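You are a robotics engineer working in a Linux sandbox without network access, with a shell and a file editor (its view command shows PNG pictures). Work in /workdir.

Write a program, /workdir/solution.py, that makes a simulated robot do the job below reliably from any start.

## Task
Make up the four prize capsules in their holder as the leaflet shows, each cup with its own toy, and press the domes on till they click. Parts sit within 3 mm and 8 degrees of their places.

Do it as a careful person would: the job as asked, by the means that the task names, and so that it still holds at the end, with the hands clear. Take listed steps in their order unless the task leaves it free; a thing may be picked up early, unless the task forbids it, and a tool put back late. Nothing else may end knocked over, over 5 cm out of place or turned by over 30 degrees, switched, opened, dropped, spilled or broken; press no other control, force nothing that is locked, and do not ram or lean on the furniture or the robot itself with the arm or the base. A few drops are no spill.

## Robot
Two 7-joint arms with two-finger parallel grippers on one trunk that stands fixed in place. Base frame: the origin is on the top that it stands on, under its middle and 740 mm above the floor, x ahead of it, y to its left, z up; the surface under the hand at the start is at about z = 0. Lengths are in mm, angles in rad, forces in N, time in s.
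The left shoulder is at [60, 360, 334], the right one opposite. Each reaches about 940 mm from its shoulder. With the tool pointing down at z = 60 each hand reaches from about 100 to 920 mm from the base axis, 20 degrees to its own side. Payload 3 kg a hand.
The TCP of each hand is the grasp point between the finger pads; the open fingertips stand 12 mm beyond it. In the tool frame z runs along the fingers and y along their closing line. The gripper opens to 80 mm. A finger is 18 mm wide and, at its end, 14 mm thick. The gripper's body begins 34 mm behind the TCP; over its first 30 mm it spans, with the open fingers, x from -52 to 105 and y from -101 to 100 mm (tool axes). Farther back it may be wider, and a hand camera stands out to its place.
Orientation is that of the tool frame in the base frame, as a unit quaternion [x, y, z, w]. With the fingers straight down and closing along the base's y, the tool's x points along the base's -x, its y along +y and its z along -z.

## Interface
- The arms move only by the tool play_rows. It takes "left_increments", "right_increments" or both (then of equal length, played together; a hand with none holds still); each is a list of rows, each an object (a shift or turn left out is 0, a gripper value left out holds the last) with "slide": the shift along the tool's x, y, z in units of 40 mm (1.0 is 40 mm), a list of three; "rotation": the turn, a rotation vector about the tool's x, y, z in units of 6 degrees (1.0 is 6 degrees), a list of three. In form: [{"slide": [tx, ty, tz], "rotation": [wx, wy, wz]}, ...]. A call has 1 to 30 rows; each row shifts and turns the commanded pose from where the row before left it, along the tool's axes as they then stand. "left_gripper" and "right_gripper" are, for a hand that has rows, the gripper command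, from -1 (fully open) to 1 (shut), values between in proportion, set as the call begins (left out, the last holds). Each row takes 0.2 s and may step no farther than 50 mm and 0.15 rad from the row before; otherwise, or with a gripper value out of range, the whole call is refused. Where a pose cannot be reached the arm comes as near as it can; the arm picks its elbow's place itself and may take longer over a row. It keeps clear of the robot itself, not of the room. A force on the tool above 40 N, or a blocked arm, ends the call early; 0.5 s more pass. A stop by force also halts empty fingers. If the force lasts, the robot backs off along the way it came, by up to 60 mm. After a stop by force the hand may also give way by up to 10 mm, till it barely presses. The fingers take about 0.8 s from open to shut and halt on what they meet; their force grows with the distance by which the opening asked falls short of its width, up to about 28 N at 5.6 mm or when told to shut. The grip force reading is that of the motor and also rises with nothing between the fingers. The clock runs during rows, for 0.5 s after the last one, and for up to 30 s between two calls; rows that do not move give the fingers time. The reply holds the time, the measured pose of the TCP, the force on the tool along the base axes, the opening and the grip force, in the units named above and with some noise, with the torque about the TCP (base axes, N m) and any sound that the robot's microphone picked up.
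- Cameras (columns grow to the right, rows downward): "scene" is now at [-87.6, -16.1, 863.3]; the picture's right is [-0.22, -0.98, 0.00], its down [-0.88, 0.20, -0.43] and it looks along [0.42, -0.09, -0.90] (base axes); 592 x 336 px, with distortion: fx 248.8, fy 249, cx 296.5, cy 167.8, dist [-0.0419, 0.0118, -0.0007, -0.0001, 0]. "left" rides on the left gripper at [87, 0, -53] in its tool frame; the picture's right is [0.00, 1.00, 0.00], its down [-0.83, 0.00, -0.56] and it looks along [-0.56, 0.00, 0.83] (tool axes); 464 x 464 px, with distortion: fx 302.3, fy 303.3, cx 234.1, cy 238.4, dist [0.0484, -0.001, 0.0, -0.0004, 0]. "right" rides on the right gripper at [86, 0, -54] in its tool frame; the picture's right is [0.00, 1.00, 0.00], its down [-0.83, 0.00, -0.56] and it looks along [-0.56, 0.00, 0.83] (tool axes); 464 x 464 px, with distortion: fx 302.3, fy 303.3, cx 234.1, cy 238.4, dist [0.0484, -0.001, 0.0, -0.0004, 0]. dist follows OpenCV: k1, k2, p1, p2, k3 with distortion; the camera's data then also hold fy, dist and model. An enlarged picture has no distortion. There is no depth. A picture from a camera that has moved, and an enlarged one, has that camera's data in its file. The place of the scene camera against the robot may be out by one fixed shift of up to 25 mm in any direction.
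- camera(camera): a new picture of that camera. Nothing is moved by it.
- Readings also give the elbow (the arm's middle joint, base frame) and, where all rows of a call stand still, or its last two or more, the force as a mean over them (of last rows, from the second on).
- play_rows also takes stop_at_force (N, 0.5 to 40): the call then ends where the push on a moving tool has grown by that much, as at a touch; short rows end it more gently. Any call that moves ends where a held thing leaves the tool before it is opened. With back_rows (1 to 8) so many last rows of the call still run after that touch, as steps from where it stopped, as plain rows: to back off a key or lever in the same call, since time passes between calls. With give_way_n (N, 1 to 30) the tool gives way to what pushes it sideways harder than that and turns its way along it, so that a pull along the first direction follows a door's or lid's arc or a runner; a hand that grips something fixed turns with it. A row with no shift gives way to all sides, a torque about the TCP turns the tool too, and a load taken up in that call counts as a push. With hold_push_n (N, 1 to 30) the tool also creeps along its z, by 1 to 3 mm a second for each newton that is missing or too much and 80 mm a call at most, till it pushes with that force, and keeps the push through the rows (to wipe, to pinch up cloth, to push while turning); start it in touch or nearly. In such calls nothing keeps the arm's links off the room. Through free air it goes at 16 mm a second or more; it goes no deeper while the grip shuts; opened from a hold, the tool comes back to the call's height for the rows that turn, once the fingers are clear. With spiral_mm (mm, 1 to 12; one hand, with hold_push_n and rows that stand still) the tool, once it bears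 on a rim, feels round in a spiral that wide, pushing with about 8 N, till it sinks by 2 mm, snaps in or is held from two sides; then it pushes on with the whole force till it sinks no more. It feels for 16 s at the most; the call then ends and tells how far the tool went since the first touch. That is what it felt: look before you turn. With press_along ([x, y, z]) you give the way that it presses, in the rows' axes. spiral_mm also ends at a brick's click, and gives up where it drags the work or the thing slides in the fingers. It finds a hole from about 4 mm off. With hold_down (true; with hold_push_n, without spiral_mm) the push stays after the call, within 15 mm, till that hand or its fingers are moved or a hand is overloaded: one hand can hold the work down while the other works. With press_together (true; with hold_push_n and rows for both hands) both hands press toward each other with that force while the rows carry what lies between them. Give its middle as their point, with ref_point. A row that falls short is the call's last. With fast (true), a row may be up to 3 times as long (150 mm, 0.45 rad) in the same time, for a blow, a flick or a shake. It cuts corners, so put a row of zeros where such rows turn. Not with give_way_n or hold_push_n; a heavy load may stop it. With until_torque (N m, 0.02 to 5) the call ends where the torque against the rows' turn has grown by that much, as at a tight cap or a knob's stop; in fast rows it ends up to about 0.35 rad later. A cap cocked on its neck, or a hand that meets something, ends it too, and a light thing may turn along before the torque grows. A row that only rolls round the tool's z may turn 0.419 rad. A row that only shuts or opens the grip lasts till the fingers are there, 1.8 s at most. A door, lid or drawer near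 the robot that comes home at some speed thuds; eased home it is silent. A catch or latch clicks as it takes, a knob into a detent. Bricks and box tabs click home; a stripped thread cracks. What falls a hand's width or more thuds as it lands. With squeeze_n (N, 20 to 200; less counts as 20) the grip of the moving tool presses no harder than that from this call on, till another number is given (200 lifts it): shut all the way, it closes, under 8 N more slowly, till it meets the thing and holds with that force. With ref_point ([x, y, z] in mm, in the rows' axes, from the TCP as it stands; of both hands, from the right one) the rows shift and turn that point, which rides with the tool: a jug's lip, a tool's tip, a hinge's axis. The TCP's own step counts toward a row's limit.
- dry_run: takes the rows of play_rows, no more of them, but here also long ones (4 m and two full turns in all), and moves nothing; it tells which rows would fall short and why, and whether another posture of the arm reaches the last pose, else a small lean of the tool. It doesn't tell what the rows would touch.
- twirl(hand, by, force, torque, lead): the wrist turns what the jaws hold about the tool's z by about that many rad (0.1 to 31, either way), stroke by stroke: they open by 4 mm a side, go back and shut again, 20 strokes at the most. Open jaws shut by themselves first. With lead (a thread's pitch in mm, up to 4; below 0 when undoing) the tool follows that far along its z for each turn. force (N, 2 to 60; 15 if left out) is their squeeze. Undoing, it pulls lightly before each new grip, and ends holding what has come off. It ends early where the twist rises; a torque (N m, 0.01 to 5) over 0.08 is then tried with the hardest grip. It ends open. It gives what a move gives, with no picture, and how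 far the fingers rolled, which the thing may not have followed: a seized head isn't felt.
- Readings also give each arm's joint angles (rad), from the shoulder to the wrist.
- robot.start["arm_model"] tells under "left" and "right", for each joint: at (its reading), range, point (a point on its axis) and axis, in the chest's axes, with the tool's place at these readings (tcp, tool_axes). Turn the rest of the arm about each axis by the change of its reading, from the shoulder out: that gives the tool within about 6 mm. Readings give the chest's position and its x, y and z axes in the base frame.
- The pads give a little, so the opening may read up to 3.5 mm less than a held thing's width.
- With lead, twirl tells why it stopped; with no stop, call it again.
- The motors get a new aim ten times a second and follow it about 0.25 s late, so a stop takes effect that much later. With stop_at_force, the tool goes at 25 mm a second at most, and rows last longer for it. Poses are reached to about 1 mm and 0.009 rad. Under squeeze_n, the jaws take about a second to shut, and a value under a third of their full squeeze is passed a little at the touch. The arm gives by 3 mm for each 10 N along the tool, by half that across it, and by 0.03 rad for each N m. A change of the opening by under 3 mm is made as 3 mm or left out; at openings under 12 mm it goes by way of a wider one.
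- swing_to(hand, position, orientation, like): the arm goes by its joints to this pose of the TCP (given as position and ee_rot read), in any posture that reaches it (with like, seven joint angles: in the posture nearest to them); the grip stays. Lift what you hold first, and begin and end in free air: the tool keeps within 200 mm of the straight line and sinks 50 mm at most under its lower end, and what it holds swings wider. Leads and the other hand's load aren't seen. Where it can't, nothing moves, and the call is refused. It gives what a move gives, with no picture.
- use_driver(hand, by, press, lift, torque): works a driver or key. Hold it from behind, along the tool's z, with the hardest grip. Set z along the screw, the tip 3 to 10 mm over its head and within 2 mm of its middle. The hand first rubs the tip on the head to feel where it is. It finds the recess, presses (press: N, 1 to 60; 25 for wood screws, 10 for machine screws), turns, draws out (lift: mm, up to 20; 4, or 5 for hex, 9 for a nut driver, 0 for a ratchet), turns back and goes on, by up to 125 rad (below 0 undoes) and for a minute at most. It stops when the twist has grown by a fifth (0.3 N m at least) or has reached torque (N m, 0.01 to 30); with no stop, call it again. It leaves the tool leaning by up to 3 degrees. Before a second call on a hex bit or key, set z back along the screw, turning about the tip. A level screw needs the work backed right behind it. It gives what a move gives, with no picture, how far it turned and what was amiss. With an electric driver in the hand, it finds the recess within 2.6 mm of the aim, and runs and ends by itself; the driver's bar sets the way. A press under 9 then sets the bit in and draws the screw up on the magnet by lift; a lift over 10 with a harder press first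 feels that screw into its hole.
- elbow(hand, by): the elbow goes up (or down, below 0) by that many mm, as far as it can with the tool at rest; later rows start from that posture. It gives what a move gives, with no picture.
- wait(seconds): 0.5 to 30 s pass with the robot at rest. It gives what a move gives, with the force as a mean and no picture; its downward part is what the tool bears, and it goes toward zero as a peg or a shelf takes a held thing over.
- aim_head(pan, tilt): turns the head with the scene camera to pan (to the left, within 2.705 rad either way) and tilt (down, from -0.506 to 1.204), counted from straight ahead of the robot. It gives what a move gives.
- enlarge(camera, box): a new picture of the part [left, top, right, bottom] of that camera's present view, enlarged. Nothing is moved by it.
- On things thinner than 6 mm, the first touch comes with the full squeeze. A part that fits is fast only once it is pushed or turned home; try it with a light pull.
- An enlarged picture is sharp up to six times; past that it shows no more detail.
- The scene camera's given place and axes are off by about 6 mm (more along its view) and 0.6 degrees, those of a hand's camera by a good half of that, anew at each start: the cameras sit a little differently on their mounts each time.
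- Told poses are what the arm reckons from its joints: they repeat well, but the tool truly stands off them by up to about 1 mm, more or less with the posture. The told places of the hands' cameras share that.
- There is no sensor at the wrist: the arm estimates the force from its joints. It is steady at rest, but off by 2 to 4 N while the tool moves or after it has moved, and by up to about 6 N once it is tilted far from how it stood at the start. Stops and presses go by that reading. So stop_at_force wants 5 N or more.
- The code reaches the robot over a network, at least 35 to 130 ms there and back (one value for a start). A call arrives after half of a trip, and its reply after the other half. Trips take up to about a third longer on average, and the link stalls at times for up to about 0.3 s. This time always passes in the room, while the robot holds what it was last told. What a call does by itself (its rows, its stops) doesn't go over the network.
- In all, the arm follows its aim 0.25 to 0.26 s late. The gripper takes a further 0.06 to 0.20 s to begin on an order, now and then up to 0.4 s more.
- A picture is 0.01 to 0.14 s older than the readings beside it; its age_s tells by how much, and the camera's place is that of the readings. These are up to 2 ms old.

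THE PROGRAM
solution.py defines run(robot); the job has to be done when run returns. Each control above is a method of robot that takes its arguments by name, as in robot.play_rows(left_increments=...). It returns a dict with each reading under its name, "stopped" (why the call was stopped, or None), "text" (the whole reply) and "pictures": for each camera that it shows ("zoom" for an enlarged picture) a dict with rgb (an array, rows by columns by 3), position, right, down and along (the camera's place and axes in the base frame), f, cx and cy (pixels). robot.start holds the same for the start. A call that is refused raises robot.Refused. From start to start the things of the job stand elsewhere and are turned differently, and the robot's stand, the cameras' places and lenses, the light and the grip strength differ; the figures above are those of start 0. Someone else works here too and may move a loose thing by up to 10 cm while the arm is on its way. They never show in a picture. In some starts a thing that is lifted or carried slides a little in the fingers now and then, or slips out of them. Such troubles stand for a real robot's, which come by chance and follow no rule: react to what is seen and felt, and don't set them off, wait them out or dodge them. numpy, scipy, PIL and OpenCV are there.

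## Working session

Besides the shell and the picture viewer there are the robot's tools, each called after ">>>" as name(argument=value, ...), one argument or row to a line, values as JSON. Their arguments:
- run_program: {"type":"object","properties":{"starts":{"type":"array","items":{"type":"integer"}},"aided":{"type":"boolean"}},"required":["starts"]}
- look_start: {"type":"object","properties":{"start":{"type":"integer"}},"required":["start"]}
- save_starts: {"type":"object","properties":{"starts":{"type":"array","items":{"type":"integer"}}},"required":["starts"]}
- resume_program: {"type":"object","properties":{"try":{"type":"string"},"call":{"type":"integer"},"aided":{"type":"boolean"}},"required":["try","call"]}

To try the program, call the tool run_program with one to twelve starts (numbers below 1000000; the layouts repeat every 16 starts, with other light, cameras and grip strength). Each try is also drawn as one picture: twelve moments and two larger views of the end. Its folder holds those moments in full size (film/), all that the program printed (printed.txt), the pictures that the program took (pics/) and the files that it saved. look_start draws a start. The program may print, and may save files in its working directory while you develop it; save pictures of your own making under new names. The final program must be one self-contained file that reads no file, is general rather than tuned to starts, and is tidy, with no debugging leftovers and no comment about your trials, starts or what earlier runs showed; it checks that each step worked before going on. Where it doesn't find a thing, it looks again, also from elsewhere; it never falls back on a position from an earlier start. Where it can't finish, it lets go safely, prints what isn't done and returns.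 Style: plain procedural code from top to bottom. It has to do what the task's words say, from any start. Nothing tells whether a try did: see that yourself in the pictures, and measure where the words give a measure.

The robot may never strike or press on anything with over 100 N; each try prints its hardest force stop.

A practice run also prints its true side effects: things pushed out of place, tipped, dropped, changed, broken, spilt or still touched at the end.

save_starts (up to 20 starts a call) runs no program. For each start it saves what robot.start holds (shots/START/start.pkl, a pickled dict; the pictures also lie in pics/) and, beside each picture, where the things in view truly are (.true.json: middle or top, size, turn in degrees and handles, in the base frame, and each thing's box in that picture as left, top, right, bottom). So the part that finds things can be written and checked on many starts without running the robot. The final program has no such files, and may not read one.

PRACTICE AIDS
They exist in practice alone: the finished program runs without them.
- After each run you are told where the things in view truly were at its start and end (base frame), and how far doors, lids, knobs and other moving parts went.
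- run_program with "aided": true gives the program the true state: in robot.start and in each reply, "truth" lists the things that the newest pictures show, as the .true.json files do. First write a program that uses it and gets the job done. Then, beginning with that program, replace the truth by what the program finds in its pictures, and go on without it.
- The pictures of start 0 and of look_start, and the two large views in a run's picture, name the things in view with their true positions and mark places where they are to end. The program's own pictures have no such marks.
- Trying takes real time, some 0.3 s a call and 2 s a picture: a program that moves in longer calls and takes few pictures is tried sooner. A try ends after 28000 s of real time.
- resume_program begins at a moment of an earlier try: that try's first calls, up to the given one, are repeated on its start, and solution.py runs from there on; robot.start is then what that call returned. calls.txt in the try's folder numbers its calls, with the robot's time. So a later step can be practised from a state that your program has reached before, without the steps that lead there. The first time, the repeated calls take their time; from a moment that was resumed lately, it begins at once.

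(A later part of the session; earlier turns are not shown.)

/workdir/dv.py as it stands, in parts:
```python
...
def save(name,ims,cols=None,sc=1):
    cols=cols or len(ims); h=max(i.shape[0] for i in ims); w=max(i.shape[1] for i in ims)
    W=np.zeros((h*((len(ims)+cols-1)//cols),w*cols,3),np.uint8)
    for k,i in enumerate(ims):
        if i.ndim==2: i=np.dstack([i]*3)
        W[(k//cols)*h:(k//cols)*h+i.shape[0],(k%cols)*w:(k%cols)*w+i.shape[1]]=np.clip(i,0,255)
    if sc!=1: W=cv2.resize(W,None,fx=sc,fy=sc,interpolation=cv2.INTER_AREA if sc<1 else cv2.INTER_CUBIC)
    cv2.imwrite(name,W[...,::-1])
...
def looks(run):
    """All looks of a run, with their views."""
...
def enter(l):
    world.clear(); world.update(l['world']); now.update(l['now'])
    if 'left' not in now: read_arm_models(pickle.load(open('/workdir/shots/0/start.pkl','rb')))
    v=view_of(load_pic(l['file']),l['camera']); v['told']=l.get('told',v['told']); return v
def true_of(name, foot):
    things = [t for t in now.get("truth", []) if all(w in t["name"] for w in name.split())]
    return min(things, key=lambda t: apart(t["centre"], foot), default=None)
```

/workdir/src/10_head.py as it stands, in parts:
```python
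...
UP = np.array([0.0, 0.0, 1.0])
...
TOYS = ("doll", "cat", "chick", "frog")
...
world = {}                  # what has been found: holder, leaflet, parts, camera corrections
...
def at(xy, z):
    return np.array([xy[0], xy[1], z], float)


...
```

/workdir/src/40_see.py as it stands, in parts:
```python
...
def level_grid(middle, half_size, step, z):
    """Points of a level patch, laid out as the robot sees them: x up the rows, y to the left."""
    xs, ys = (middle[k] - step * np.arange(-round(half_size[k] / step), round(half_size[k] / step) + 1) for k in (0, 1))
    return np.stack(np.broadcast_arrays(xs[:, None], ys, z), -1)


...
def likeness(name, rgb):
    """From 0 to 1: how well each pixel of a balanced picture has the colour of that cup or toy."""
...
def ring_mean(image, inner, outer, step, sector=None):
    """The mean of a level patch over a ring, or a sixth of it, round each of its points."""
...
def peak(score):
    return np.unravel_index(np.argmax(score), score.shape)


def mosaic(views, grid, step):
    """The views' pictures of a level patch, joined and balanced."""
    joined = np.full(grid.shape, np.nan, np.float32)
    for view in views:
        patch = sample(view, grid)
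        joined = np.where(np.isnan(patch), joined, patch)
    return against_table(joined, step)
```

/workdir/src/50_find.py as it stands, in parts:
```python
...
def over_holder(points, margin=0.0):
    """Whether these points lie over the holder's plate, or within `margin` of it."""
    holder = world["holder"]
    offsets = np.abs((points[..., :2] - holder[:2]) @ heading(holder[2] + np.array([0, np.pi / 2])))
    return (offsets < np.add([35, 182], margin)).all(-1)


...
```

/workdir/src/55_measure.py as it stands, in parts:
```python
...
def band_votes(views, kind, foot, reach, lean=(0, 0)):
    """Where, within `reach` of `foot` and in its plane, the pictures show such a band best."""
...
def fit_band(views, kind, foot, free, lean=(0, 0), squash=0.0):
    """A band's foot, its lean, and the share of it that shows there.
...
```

```bash
cd /workdir; cat > p.py <<'EOF'
from dv import *
def trace(*a): pass
ims=[]
for run in sorted(glob.glob('runs/066*')+glob.glob('runs/067*')):
    for l in looks(run):
        if l['by']=='overview':
            v=enter(l); h=world['holder']; grid=level_grid(h[:2],(60,200),1.5,30.0); patch=mosaic([v],grid,1.5)
            out=[]
            for name in TOYS:
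                sc=ring_mean(likeness(name,patch),0,11,1.5)*over_holder(grid); t=true_of(name,h)
                on=t and over_holder(np.array(t['centre']))
                out.append('%s %.2f%s'%(name,sc.max(),' ON %s'%(grid[peak(sc)][:2]-t['centre'][:2]).round() if on else ''))
            print(run[5:],out)
            if l['part']['name']=='frog': ims.append(patch)
save('tmp.png',ims,2,2)
EOF
python3 p.py
```

```text
066_start2 ['doll 0.96 ON [3. 2.]', 'cat 0.91', 'chick 0.01', 'frog 0.00']
066_start2 ['doll 0.96 ON [3. 2.]', 'cat 0.92', 'chick 0.03', 'frog 0.00']
066_start2 ['doll 0.97 ON [3. 2.]', 'cat 0.91', 'chick 0.02', 'frog 0.00']
066_start2 ['doll 0.96 ON [3. 2.]', 'cat 0.92', 'chick 0.03', 'frog 0.75 ON [ 1. -2.]']
067_start10 ['doll 0.44', 'cat 0.91', 'chick 0.00', 'frog 0.00']
067_start10 ['doll 0.40', 'cat 0.90', 'chick 0.00', 'frog 0.00']
067_start10 ['doll 0.52', 'cat 0.93', 'chick 0.00', 'frog 0.00']
067_start11 ['doll 0.60', 'cat 0.93', 'chick 0.00', 'frog 0.00']
067_start11 ['doll 0.59', 'cat 0.94', 'chick 0.00', 'frog 0.00']
067_start11 ['doll 0.55', 'cat 0.95', 'chick 0.00', 'frog 0.79 ON [-2.  3.]']
067_start13 ['doll 0.44', 'cat 0.95', 'chick 0.03', 'frog 0.00']
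067_start13 ['doll 0.44', 'cat 0.94', 'chick 0.00', 'frog 0.00']
067_start13 ['doll 0.50', 'cat 0.93', 'chick 0.94 ON [ 3. -0.]', 'frog 0.00']
067_start13 ['doll 0.43', 'cat 0.93', 'chick 0.94 ON [ 3. -0.]', 'frog 0.00']
067_start17 ['doll 0.99 ON [5. 7.]', 'cat 0.89', 'chick 0.00', 'frog 0.03']
067_start17 ['doll 1.00 ON [5. 7.]', 'cat 0.88', 'chick 0.00', 'frog 0.03']
067_start17 ['doll 1.00 ON [6. 7.]', 'cat 0.91', 'chick 0.00', 'frog 0.03']
067_start17 ['doll 1.00 ON [5. 7.]', 'cat 0.89', 'chick 0.00', 'frog 0.00']
067_start18 ['doll 0.59', 'cat 0.87', 'chick 0.00', 'frog 0.00']
067_start18 ['doll 0.63', 'cat 0.91', 'chick 0.00', 'frog 0.00']
067_start18 ['doll 0.58', 'cat 0.90', 'chick 0.00', 'frog 0.00']
067_start18 ['doll 0.62', 'cat 0.89', 'chick 0.02', 'frog 0.94 ON [ 3. -6.]']
067_start7 ['doll 0.49', 'cat 0.90', 'chick 0.00', 'frog 0.00']
067_start7 ['doll 0.49', 'cat 0.91', 'chick 0.00', 'frog 0.00']
067_start7 ['doll 0.51', 'cat 0.91', 'chick 0.00', 'frog 0.00']
067_start7 ['doll 0.51', 'cat 0.92', 'chick 0.00', 'frog 0.73 ON [ 1. -2.]']/workdir/dv.py:12: RuntimeWarning: invalid value encountered in cast
  W[(k//cols)*h:(k//cols)*h+i.shape[0],(k%cols)*w:(k%cols)*w+i.shape[1]]=np.clip(i,0,255)
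```

View /workdir/tmp.png

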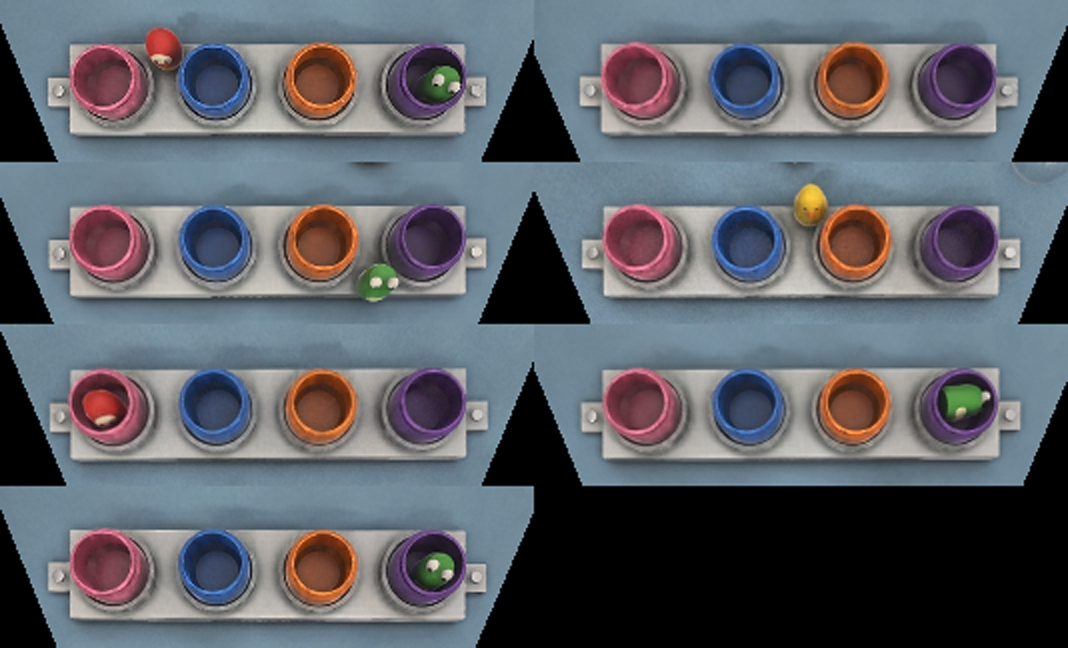

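>>> run_program(
  starts=[2,7,17,18,1,15],
  aided=true,
)

```text
start 2: the program ran to its end; ended at 517 s after 358 calls; force stops 0; side effects: none; picture: runs/068_start2/film.png
truly, at the start (base frame, mm): pink capsule cup middle [413.0, 207.0, 13.0], turned 65.0 degrees; toy doll middle [412.0, -326.0, 16.0], turned -104.0 degrees; blue capsule cup middle [484.0, 336.0, 13.0], turned -51.0 degrees; toy cat middle [473.0, 81.0, 18.0], turned 173.0 degrees; orange capsule cup middle [241.0, 124.0, 13.0], turned -25.0 degrees; toy chick middle [222.0, -39.0, 16.0], turned 14.0 degrees; purple capsule cup middle [283.0, 261.0, 13.0], turned -164.0 degrees; toy frog middle [481.0, 134.0, 15.0], turned 174.0 degrees; clear capsule dome middle [262.0, -409.0, 16.0], turned 126.0 degrees; clear capsule dome middle [175.0, -198.0, 16.0], turned 146.0 degrees; clear capsule dome middle [448.0, -25.0, 16.0], turned -136.0 degrees; clear capsule dome middle [406.0, -538.0, 16.0], turned 43.0 degrees; capsule leaflet middle [632.0, -27.0, 133.0], turned -88.0 degrees; gift box leaflet middle [901.0, 280.0, 133.0], turned 90.0 degrees
truly, at the end (base frame, mm): pink capsule cup middle [340.0, 40.0, 25.0], turned 79.0 degrees; toy doll middle [339.0, 40.0, 32.0], turned -91.0 degrees; blue capsule cup middle [340.0, -40.0, 25.0], turned -63.0 degrees; toy cat middle [340.0, -40.0, 34.0], turned -88.0 degrees; orange capsule cup middle [340.0, -119.0, 25.0], turned -40.0 degrees; toy chick middle [340.0, -121.0, 32.0], turned -93.0 degrees; purple capsule cup middle [339.0, -201.0, 25.0], turned 137.0 degrees; toy frog middle [340.0, -200.0, 31.0], turned -91.0 degrees; clear capsule dome middle [390.0, -108.0, 22.0], turned 58.0 degrees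; clear capsule dome middle [352.0, -90.0, 42.0], turned 125.0 degrees; clear capsule dome middle [290.0, 117.0, 16.0], turned -118.0 degrees; clear capsule dome middle [406.0, -538.0, 16.0], turned 43.0 degrees
Not done in capsule 1 from the left: dome. The dome: dev once.
Not done in capsule 2 from the left: dome. The dome: dev once.
Not done in capsule 3 from the left: dome. The dome: dev once.
Not done in capsule 4 from the left: dome. The dome: dev once.

start 7: the program ran to its end; ended at 427 s after 312 calls; force stops 0; side effects: none; picture: runs/068_start7/film.png
truly, at the start (base frame, mm): pink capsule cup middle [283.0, 445.0, 13.0], turned -3.0 degrees; toy doll middle [212.0, 161.0, 16.0], turned 22.0 degrees; blue capsule cup middle [449.0, 266.0, 13.0], turned -116.0 degrees; toy cat middle [245.0, -6.0, 18.0], turned -66.0 degrees; orange capsule cup middle [453.0, 88.0, 13.0], turned 87.0 degrees; toy chick middle [245.0, 66.0, 16.0], turned 149.0 degrees; purple capsule cup middle [194.0, 247.0, 13.0], turned 5.0 degrees; toy frog middle [90.0, -152.0, 15.0], turned 35.0 degrees; clear capsule dome middle [340.0, -482.0, 16.0], turned 24.0 degrees; clear capsule dome middle [284.0, -253.0, 16.0], turned -170.0 degrees; clear capsule dome middle [465.0, -270.0, 16.0], turned -32.0 degrees; clear capsule dome middle [259.0, -104.0, 16.0], turned 56.0 degrees; capsule leaflet middle [635.0, -38.0, 133.0], turned -85.0 degrees
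truly, at the end (base frame, mm): pink capsule cup middle [340.0, 89.0, 25.0], turned -153.0 degrees; toy doll middle [341.0, 90.0, 32.0], turned -90.0 degrees; blue capsule cup middle [339.0, 10.0, 25.0], turned 169.0 degrees; toy cat middle [340.0, 10.0, 34.0], turned -90.0 degrees; orange capsule cup middle [340.0, -70.0, 25.0], turned 57.0 degrees; toy chick middle [338.0, -68.0, 32.0], turned -91.0 degrees; purple capsule cup middle [339.0, -150.0, 25.0], turned -69.0 degrees; toy frog middle [339.0, -151.0, 31.0], turned -90.0 degrees; clear capsule dome middle [415.0, -142.0, 16.0], turned -83.0 degrees; clear capsule dome middle [503.0, 46.0, 16.0], turned -127.0 degrees; clear capsule dome middle [245.0, -132.0, 16.0], turned -33.0 degrees; clear capsule dome middle [218.0, 245.0, 16.0], turned 81.0 degrees
Not done in capsule 1 from the left: dome. The dome: dev once.
Not done in capsule 2 from the left: dome. The dome: dev once.
Not done in capsule 3 from the left: dome. The dome: dev once.
Not done in capsule 4 from the left: dome. The dome: dev once.

start 17: the program ran to its end; ended at 534 s after 363 calls; force stops 0; side effects: none; picture: runs/068_start17/film.png
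truly, at the start (base frame, mm): pink capsule cup middle [233.0, 306.0, 13.0], turned 98.0 degrees; toy doll middle [262.0, -239.0, 16.0], turned 16.0 degrees; blue capsule cup middle [210.0, 135.0, 13.0], turned -11.0 degrees; toy cat middle [176.0, -242.0, 18.0], turned 148.0 degrees; orange capsule cup middle [445.0, -29.0, 13.0], turned -89.0 degrees; toy chick middle [367.0, -490.0, 16.0], turned -82.0 degrees; purple capsule cup middle [210.0, -93.0, 13.0], turned 52.0 degrees; toy frog middle [405.0, -182.0, 15.0], turned -104.0 degrees; clear capsule dome middle [428.0, -462.0, 16.0], turned -180.0 degrees; clear capsule dome middle [284.0, -431.0, 16.0], turned 121.0 degrees; clear capsule dome middle [395.0, -591.0, 16.0], turned -163.0 degrees; capsule leaflet middle [619.0, -154.0, 133.0], turned -89.0 degrees; gift box leaflet middle [901.0, 230.0, 133.0], turned 90.0 degrees
truly, at the end (base frame, mm): pink capsule cup middle [339.0, -10.0, 25.0], turned -7.0 degrees; toy doll middle [339.0, -11.0, 32.0], turned -91.0 degrees; blue capsule cup middle [340.0, -90.0, 25.0], turned -12.0 degrees; toy cat middle [340.0, -90.0, 34.0], turned -90.0 degrees; orange capsule cup middle [340.0, -170.0, 25.0], turned -104.0 degrees; toy chick middle [340.0, -170.0, 32.0], turned -91.0 degrees; purple capsule cup middle [340.0, -249.0, 25.0], turned 82.0 degrees; toy frog middle [340.0, -250.0, 31.0], turned -90.0 degrees; clear capsule dome middle [432.0, -81.0, 16.0], turned 39.0 degrees; clear capsule dome middle [350.0, -181.0, 48.0], turned -135.0 degrees; clear capsule dome middle [342.0, -47.0, 47.0], turned 81.0 degrees; clear capsule dome middle [267.0, -169.0, 16.0], turned 175.0 degrees
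Not done in capsule 1 from the left: dome. The dome: dev once.
Not done in capsule 2 from the left: dome. The dome: dev once.
Not done in capsule 3 from the left: dome. The dome: dev once.
Not done in capsule 4 from the left: dome. The dome: dev once.

start 18: the program ran to its end; ended at 494 s after 340 calls; force stops 0; side effects: none; picture: runs/068_start18/film.png
truly, at the start (base frame, mm): pink capsule cup middle [413.0, 207.0, 13.0], turned 65.0 degrees; toy doll middle [412.0, -326.0, 16.0], turned -104.0 degrees; blue capsule cup middle [484.0, 336.0, 13.0], turned -51.0 degrees; toy cat middle [473.0, 81.0, 18.0], turned 173.0 degrees; orange capsule cup middle [241.0, 124.0, 13.0], turned -25.0 degrees; toy chick middle [222.0, -39.0, 16.0], turned 14.0 degrees; purple capsule cup middle [283.0, 261.0, 13.0], turned -164.0 degrees; toy frog middle [481.0, 134.0, 15.0], turned 174.0 degrees; clear capsule dome middle [262.0, -409.0, 16.0], turned 126.0 degrees; clear capsule dome middle [175.0, -198.0, 16.0], turned 146.0 degrees; clear capsule dome middle [448.0, -25.0, 16.0], turned -136.0 degrees; clear capsule dome middle [406.0, -538.0, 16.0], turned 43.0 degrees; capsule leaflet middle [632.0, -27.0, 133.0], turned -88.0 degrees
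truly, at the end (base frame, mm): pink capsule cup middle [339.0, 40.0, 25.0], turned 80.0 degrees; toy doll middle [340.0, 40.0, 32.0], turned -90.0 degrees; blue capsule cup middle [340.0, -40.0, 25.0], turned -66.0 degrees; toy cat middle [341.0, -40.0, 34.0], turned -89.0 degrees; orange capsule cup middle [340.0, -120.0, 25.0], turned -29.0 degrees; toy chick middle [341.0, -123.0, 32.0], turned -90.0 degrees; purple capsule cup middle [340.0, -200.0, 25.0], turned 136.0 degrees; toy frog middle [340.0, -199.0, 31.0], turned -90.0 degrees; clear capsule dome middle [348.0, -144.0, 42.0], turned -87.0 degrees; clear capsule dome middle [265.0, 0.0, 16.0], turned -107.0 degrees; clear capsule dome middle [201.0, 41.0, 16.0], turned 25.0 degrees; clear capsule dome middle [125.0, -91.0, 16.0], turned -133.0 degrees
Not done in capsule 1 from the left: dome. The dome: dev once.
Not done in capsule 2 from the left: dome. The dome: dev once.
Not done in capsule 3 from the left: dome. The dome: dev once.
Not done in capsule 4 from the left: dome. The dome: dev once.

start 1: the program ran to its end; ended at 506 s after 342 calls; force stops 0; side effects: none; picture: runs/068_start1/film.png
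truly, at the start (base frame, mm): pink capsule cup middle [233.0, 306.0, 13.0], turned 98.0 degrees; toy doll middle [262.0, -239.0, 16.0], turned 16.0 degrees; blue capsule cup middle [210.0, 135.0, 13.0], turned -11.0 degrees; toy cat middle [176.0, -242.0, 18.0], turned 148.0 degrees; orange capsule cup middle [445.0, -29.0, 13.0], turned -89.0 degrees; toy chick middle [367.0, -490.0, 16.0], turned -82.0 degrees; purple capsule cup middle [210.0, -93.0, 13.0], turned 52.0 degrees; toy frog middle [405.0, -182.0, 15.0], turned -104.0 degrees; clear capsule dome middle [428.0, -462.0, 16.0], turned -180.0 degrees; clear capsule dome middle [284.0, -431.0, 16.0], turned 121.0 degrees; clear capsule dome middle [395.0, -591.0, 16.0], turned -163.0 degrees; capsule leaflet middle [619.0, -154.0, 133.0], turned -89.0 degrees; gift box leaflet middle [901.0, 230.0, 133.0], turned 90.0 degrees
truly, at the end (base frame, mm): pink capsule cup middle [340.0, -10.0, 25.0], turned -7.0 degrees; toy doll middle [340.0, -10.0, 32.0], turned -90.0 degrees; blue capsule cup middle [340.0, -90.0, 25.0], turned -27.0 degrees; toy cat middle [342.0, -90.0, 34.0], turned -92.0 degrees; orange capsule cup middle [341.0, -170.0, 25.0], turned -104.0 degrees; toy chick middle [339.0, -170.0, 32.0], turned -90.0 degrees; purple capsule cup middle [340.0, -250.0, 25.0], turned 82.0 degrees; toy frog middle [339.0, -251.0, 31.0], turned -90.0 degrees; clear capsule dome middle [340.0, -9.0, 52.0], turned 31.0 degrees; clear capsule dome middle [79.0, -79.0, 16.0], turned -138.0 degrees; clear capsule dome middle [236.0, -89.0, 16.0], turned -80.0 degrees; clear capsule dome middle [493.0, -297.0, 16.0], turned -24.0 degrees
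Not done in capsule 1 from the left: dome. The dome: dev once.
Not done in capsule 2 from the left: dome. The dome: dev once.
Not done in capsule 3 from the left: dome. The dome: dev once.
Not done in capsule 4 from the left: dome. The dome: dev once.

start 15: the program ran to its end; ended at 513 s after 364 calls; force stops 0; side effects: none; picture: runs/068_start15/film.png
truly, at the start (base frame, mm): pink capsule cup middle [399.0, 330.0, 13.0], turned -4.0 degrees; toy doll middle [425.0, 107.0, 16.0], turned -68.0 degrees; blue capsule cup middle [92.0, 183.0, 13.0], turned 76.0 degrees; toy cat middle [397.0, 402.0, 18.0], turned -30.0 degrees; orange capsule cup middle [208.0, 142.0, 13.0], turned 81.0 degrees; toy chick middle [264.0, 35.0, 16.0], turned -99.0 degrees; purple capsule cup middle [189.0, 278.0, 13.0], turned 106.0 degrees; toy frog middle [438.0, 238.0, 15.0], turned 78.0 degrees; clear capsule dome middle [428.0, 5.0, 16.0], turned 66.0 degrees; clear capsule dome middle [251.0, -258.0, 16.0], turned -152.0 degrees; clear capsule dome middle [390.0, -211.0, 16.0], turned -116.0 degrees; clear capsule dome middle [248.0, -392.0, 16.0], turned -59.0 degrees; capsule leaflet middle [599.0, 13.0, 133.0], turned -91.0 degrees
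truly, at the end (base frame, mm): pink capsule cup middle [340.0, 190.0, 25.0], turned -4.0 degrees; toy doll middle [342.0, 190.0, 32.0], turned -90.0 degrees; blue capsule cup middle [339.0, 111.0, 25.0], turned 47.0 degrees; toy cat middle [336.0, 115.0, 34.0], turned -90.0 degrees; orange capsule cup middle [339.0, 30.0, 25.0], turned 81.0 degrees; toy chick middle [337.0, 30.0, 32.0], turned -93.0 degrees; purple capsule cup middle [339.0, -50.0, 25.0], turned 48.0 degrees; toy frog middle [340.0, -49.0, 31.0], turned -91.0 degrees; clear capsule dome middle [315.0, 164.0, 41.0], turned 86.0 degrees; clear capsule dome middle [462.0, 75.0, 16.0], turned -140.0 degrees; clear capsule dome middle [418.0, 103.0, 16.0], turned -164.0 degrees; clear capsule dome middle [317.0, -68.0, 41.0], turned 82.0 degrees; dish cloth middle [551.0, -799.0, 41.0], its own corners [[393.0, -954.0, 41.0], [696.0, -957.0, 42.0], [704.0, -653.0, 41.0], [401.0, -651.0, 41.0]], 100% lying open
Not done in capsule 1 from the left: dome. The dome: dev once.
Not done in capsule 2 from the left: dome. The dome: dev once.
Not done in capsule 3 from the left: dome. The dome: dev once.
Not done in capsule 4 from the left: dome. The dome: dev once.
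```

```bash
cd /workdir && grep -h DROP runs/068*/trace.txt | sed 's/array//g; s/  */ /g'
```

```text
[386] DROP dome 0 [-1. -1. 47.] -> [-0. 0. 52.] 0 [('doll', ([-0., -1., 32.]), 0.0, 0)]
[436] DROP dome 1 [-33. 2. 43.] -> [-104. 0. 16.] 168 [('cat', ([ 2., -1., 34.]), -2.0, 0)]
[461] DROP dome 2 [-33. 36. 48.] -> [-104. 80. 16.] 168 [('cat', ([ 2., -1., 34.]), -2.0, 0), ('chick', ([-1., -1., 32.]), 0.0, 0)]
[501] DROP dome 3 [31. 21. 43.] -> [153. -48. 16.] 0 [('chick', ([-1., -1., 32.]), 0.0, 0), ('frog', ([-1., -2., 31.]), 0.0, 0)]
[401] DROP dome 0 [-15. -38. 50.] -> [-15. -38. 54.] 0 [('doll', ([ 2., 0., 32.]), 0.0, 0), ('cat', ([ 0., 0., 34.]), 0.0, 0)]
[432] DROP dome 1 [18. -2. 50.] -> [ 84. -13. 16.] 168 [('cat', ([-4., 5., 34.]), 0.0, 0)]
[461] DROP dome 2 [32. 7. 43.] -> [78. 73. 16.] 168 [('chick', ([-3., 0., 32.]), -3.0, 0)]
[499] DROP dome 3 [-10. -18. 45.] -> [-23. -18. 41.] 41 [('frog', ([-0., 1., 31.]), -1.0, 0)]
[382] DROP dome 0 [ 21. -18. 47.] -> [ 92. -71. 16.] 168 [('doll', ([-1., -1., 32.]), -1.0, 0), ('cat', ([ 0., -1., 34.]), 0.0, 0)]
[414] DROP dome 1 [-3. 13. 50.] -> [ 2. 43. 47.] 93 [('doll', ([-1., -1., 32.]), -1.0, 0), ('cat', ([ 0., -0., 34.]), 0.0, 0)]
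[457] DROP dome 2 [ 10. -16. 45.] -> [ 10. -12. 48.] 28 [('chick', ([-0., -0., 32.]), -1.0, 0), ('frog', ([-0., -0., 31.]), 0.0, 0)]
[519] DROP dome 3 [-13. 27. 43.] -> [10. 69. 48.] 27 [('chick', ([-0., -0., 32.]), -1.0, 0), ('frog', ([-0., -0., 31.]), 0.0, 0)]
[364] DROP dome 0 [-23. -3. 48.] -> [-113. -27. 16.] 168 [('doll', ([ 0., 0., 32.]), 0.0, 0)]
[388] DROP dome 1 [-27. -0. 44.] -> [-75. 40. 16.] 168 [('cat', ([ 1., 0., 34.]), 1.0, 0)]
[427] DROP dome 2 [-18. -2. 46.] -> [ 8. -24. 42.] 44 [('chick', ([ 1., -3., 32.]), 0.0, 0)]
[473] DROP dome 3 [-11. 24. 49.] -> [ 7. 56. 42.] 44 [('chick', ([ 1., -3., 32.]), 0.0, 0), ('frog', ([-1., 1., 31.]), 0.0, 0)]
[357] DROP dome 0 [-8. 8. 50.] -> [-50. 77. 16.] 168 [('doll', ([-1., -0., 32.]), -1.0, 0)]
[381] DROP dome 1 [35. 17. 47.] -> [-50. 157. 16.] 168 [('cat', ([ 0., -0., 34.]), 0.0, 0)]
[472] DROP dome 2 [ 6. 21. 42.] -> [16. 28. 42.] 44 [('cat', ([ 0., -0., 34.]), 2.0, 0), ('chick', ([ 0., -2., 32.]), -3.0, 0)]
[512] DROP dome 3 [ 6. 14. 49.] -> [50. 92. 22.] 121 [('chick', ([ 0., -1., 32.]), -3.0, 0), ('frog', ([ 0., -0., 31.]), -1.0, 0)]
[330] DROP dome 0 [-32. 36. 46.] -> [-122. 155. 16.] 0 [('doll', ([ 1., -0., 32.]), 0.0, 0)]
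[356] DROP dome 1 [ 26. -40. 48.] -> [163. 36. 16.] 0 [('cat', ([ 0., -0., 34.]), 0.0, 0), ('chick', ([ 1., -0., 32.]), -1.0, 0)]
[391] DROP dome 2 [ 24. -23. 52.] -> [ 76. -72. 16.] 168 [('chick', ([-1., 2., 32.]), -1.0, 0), ('frog', ([ 0., -0., 31.]), 0.0, 0)]
[424] DROP dome 3 [-7. 43. 48.] -> [76. 8. 16.] 168 [('chick', ([-1., 2., 32.]), -1.0, 0), ('frog', ([ 0., -1., 31.]), 0.0, 0)]
```

```bash
cd /workdir
cat > t_dh.py <<'EOF'
from dv import *
def trace(*a): pass
from multiprocessing import Pool
def wide(views, kind, spot, levels, most, reach):
    leans = [lean for lean in product(np.arange(-1.5, 1.6, 0.15), repeat=2) if np.hypot(*lean) < most]
    guesses = sorted(((*band_votes(views, kind, at(spot, level), reach, lean), lean)
                      for level in levels for lean in leans), key=lambda guess: -guess[0])
    fits = [(fit_band(views, kind, foot, (3, 3, 0.1), lean),v) for v, foot, lean in guesses[:12]]
    return max(fits, key=lambda fit: fit[0][2]), guesses[0]
def work(job):
    run,ls=job; V=[enter(l) for l in ls]; spot=ls[0]['point']; t0=time.time()
    (fit,v),g=wide(V,'dome',spot,range(22,62,4),1.55,40); t=true_of('dome',fit[0]); tt=true_of('dome',spot)
    return '%s n%d true %s tilt %d | fit-centre %s tilt %.0f share %.2f vote %.2f top %.2f  %.0fs'%(run[5:],len(V),(np.array(tt['centre'])-at(spot,0)).round(),tt['tilt'],(fit[0]+Rotation.from_rotvec([*fit[1],0]).apply(16*UP)-t['centre']).round(),np.degrees(np.linalg.norm(fit[1])),fit[2],v,g[0],time.time()-t0)
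jobs=[]
for run in sorted(glob.glob('runs/068*')):
    G={}
    for l in looks(run):
        if l['by']=='close': G.setdefault(tuple(l['point']),[]).append(l)
    jobs+=[(run,ls) for ls in G.values()]
if __name__=='__main__':
    save('tmp.png',[enter(ls[0])['rgb'] for _,ls in jobs],4,0.7)
    with Pool(2) as p:
        for r in p.imap(work,jobs): print(r,flush=True)
EOF
timeout 560 python3 t_dh.py
```

```text
068_start1 n3 true [ 0.  1. 52.] tilt 0 | fit-centre [-1. -1.  1.] tilt 7 share 0.39 vote 0.25 top 0.25  58s
068_start15 n3 true [-0.  1. 54.] tilt 0 | fit-centre [-0.  0. -0.] tilt 1 share 0.52 vote 0.32 top 0.32  57s
068_start15 n3 true [-14.   0.  41.] tilt 41 | fit-centre [-0.  0.  1.] tilt 42 share 0.65 vote 0.26 top 0.37  58s
068_start17 n3 true [ 5. 29. 47.] tilt 93 | fit-centre [ -1. -43.   2.] tilt 3 share 0.33 vote 0.22 top 0.22  58s
068_start17 n3 true [ 0.  3. 48.] tilt 28 | fit-centre [-1.  0.  0.] tilt 28 share 0.60 vote 0.27 top 0.35  54s
068_start17 n3 true [22. 42. 48.] tilt 27 | fit-centre [-10. -76.  -0.] tilt 10 share 0.32 vote 0.21 top 0.26  57s
068_start18 n3 true [ 26. -22.  42.] tilt 44 | fit-centre [-1. -0. -0.] tilt 44 share 0.56 vote 0.26 top 0.30  50s
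068_start18 n3 true [19. 32. 42.] tilt 44 | fit-centre [ -8. -57.   7.] tilt 3 share 0.40 vote 0.27 top 0.30  56s
068_start2 n3 true [11.  7. 42.] tilt 44 | fit-centre [ 0.  0. -0.] tilt 44 share 0.75 vote 0.22 top 0.29  50s
```

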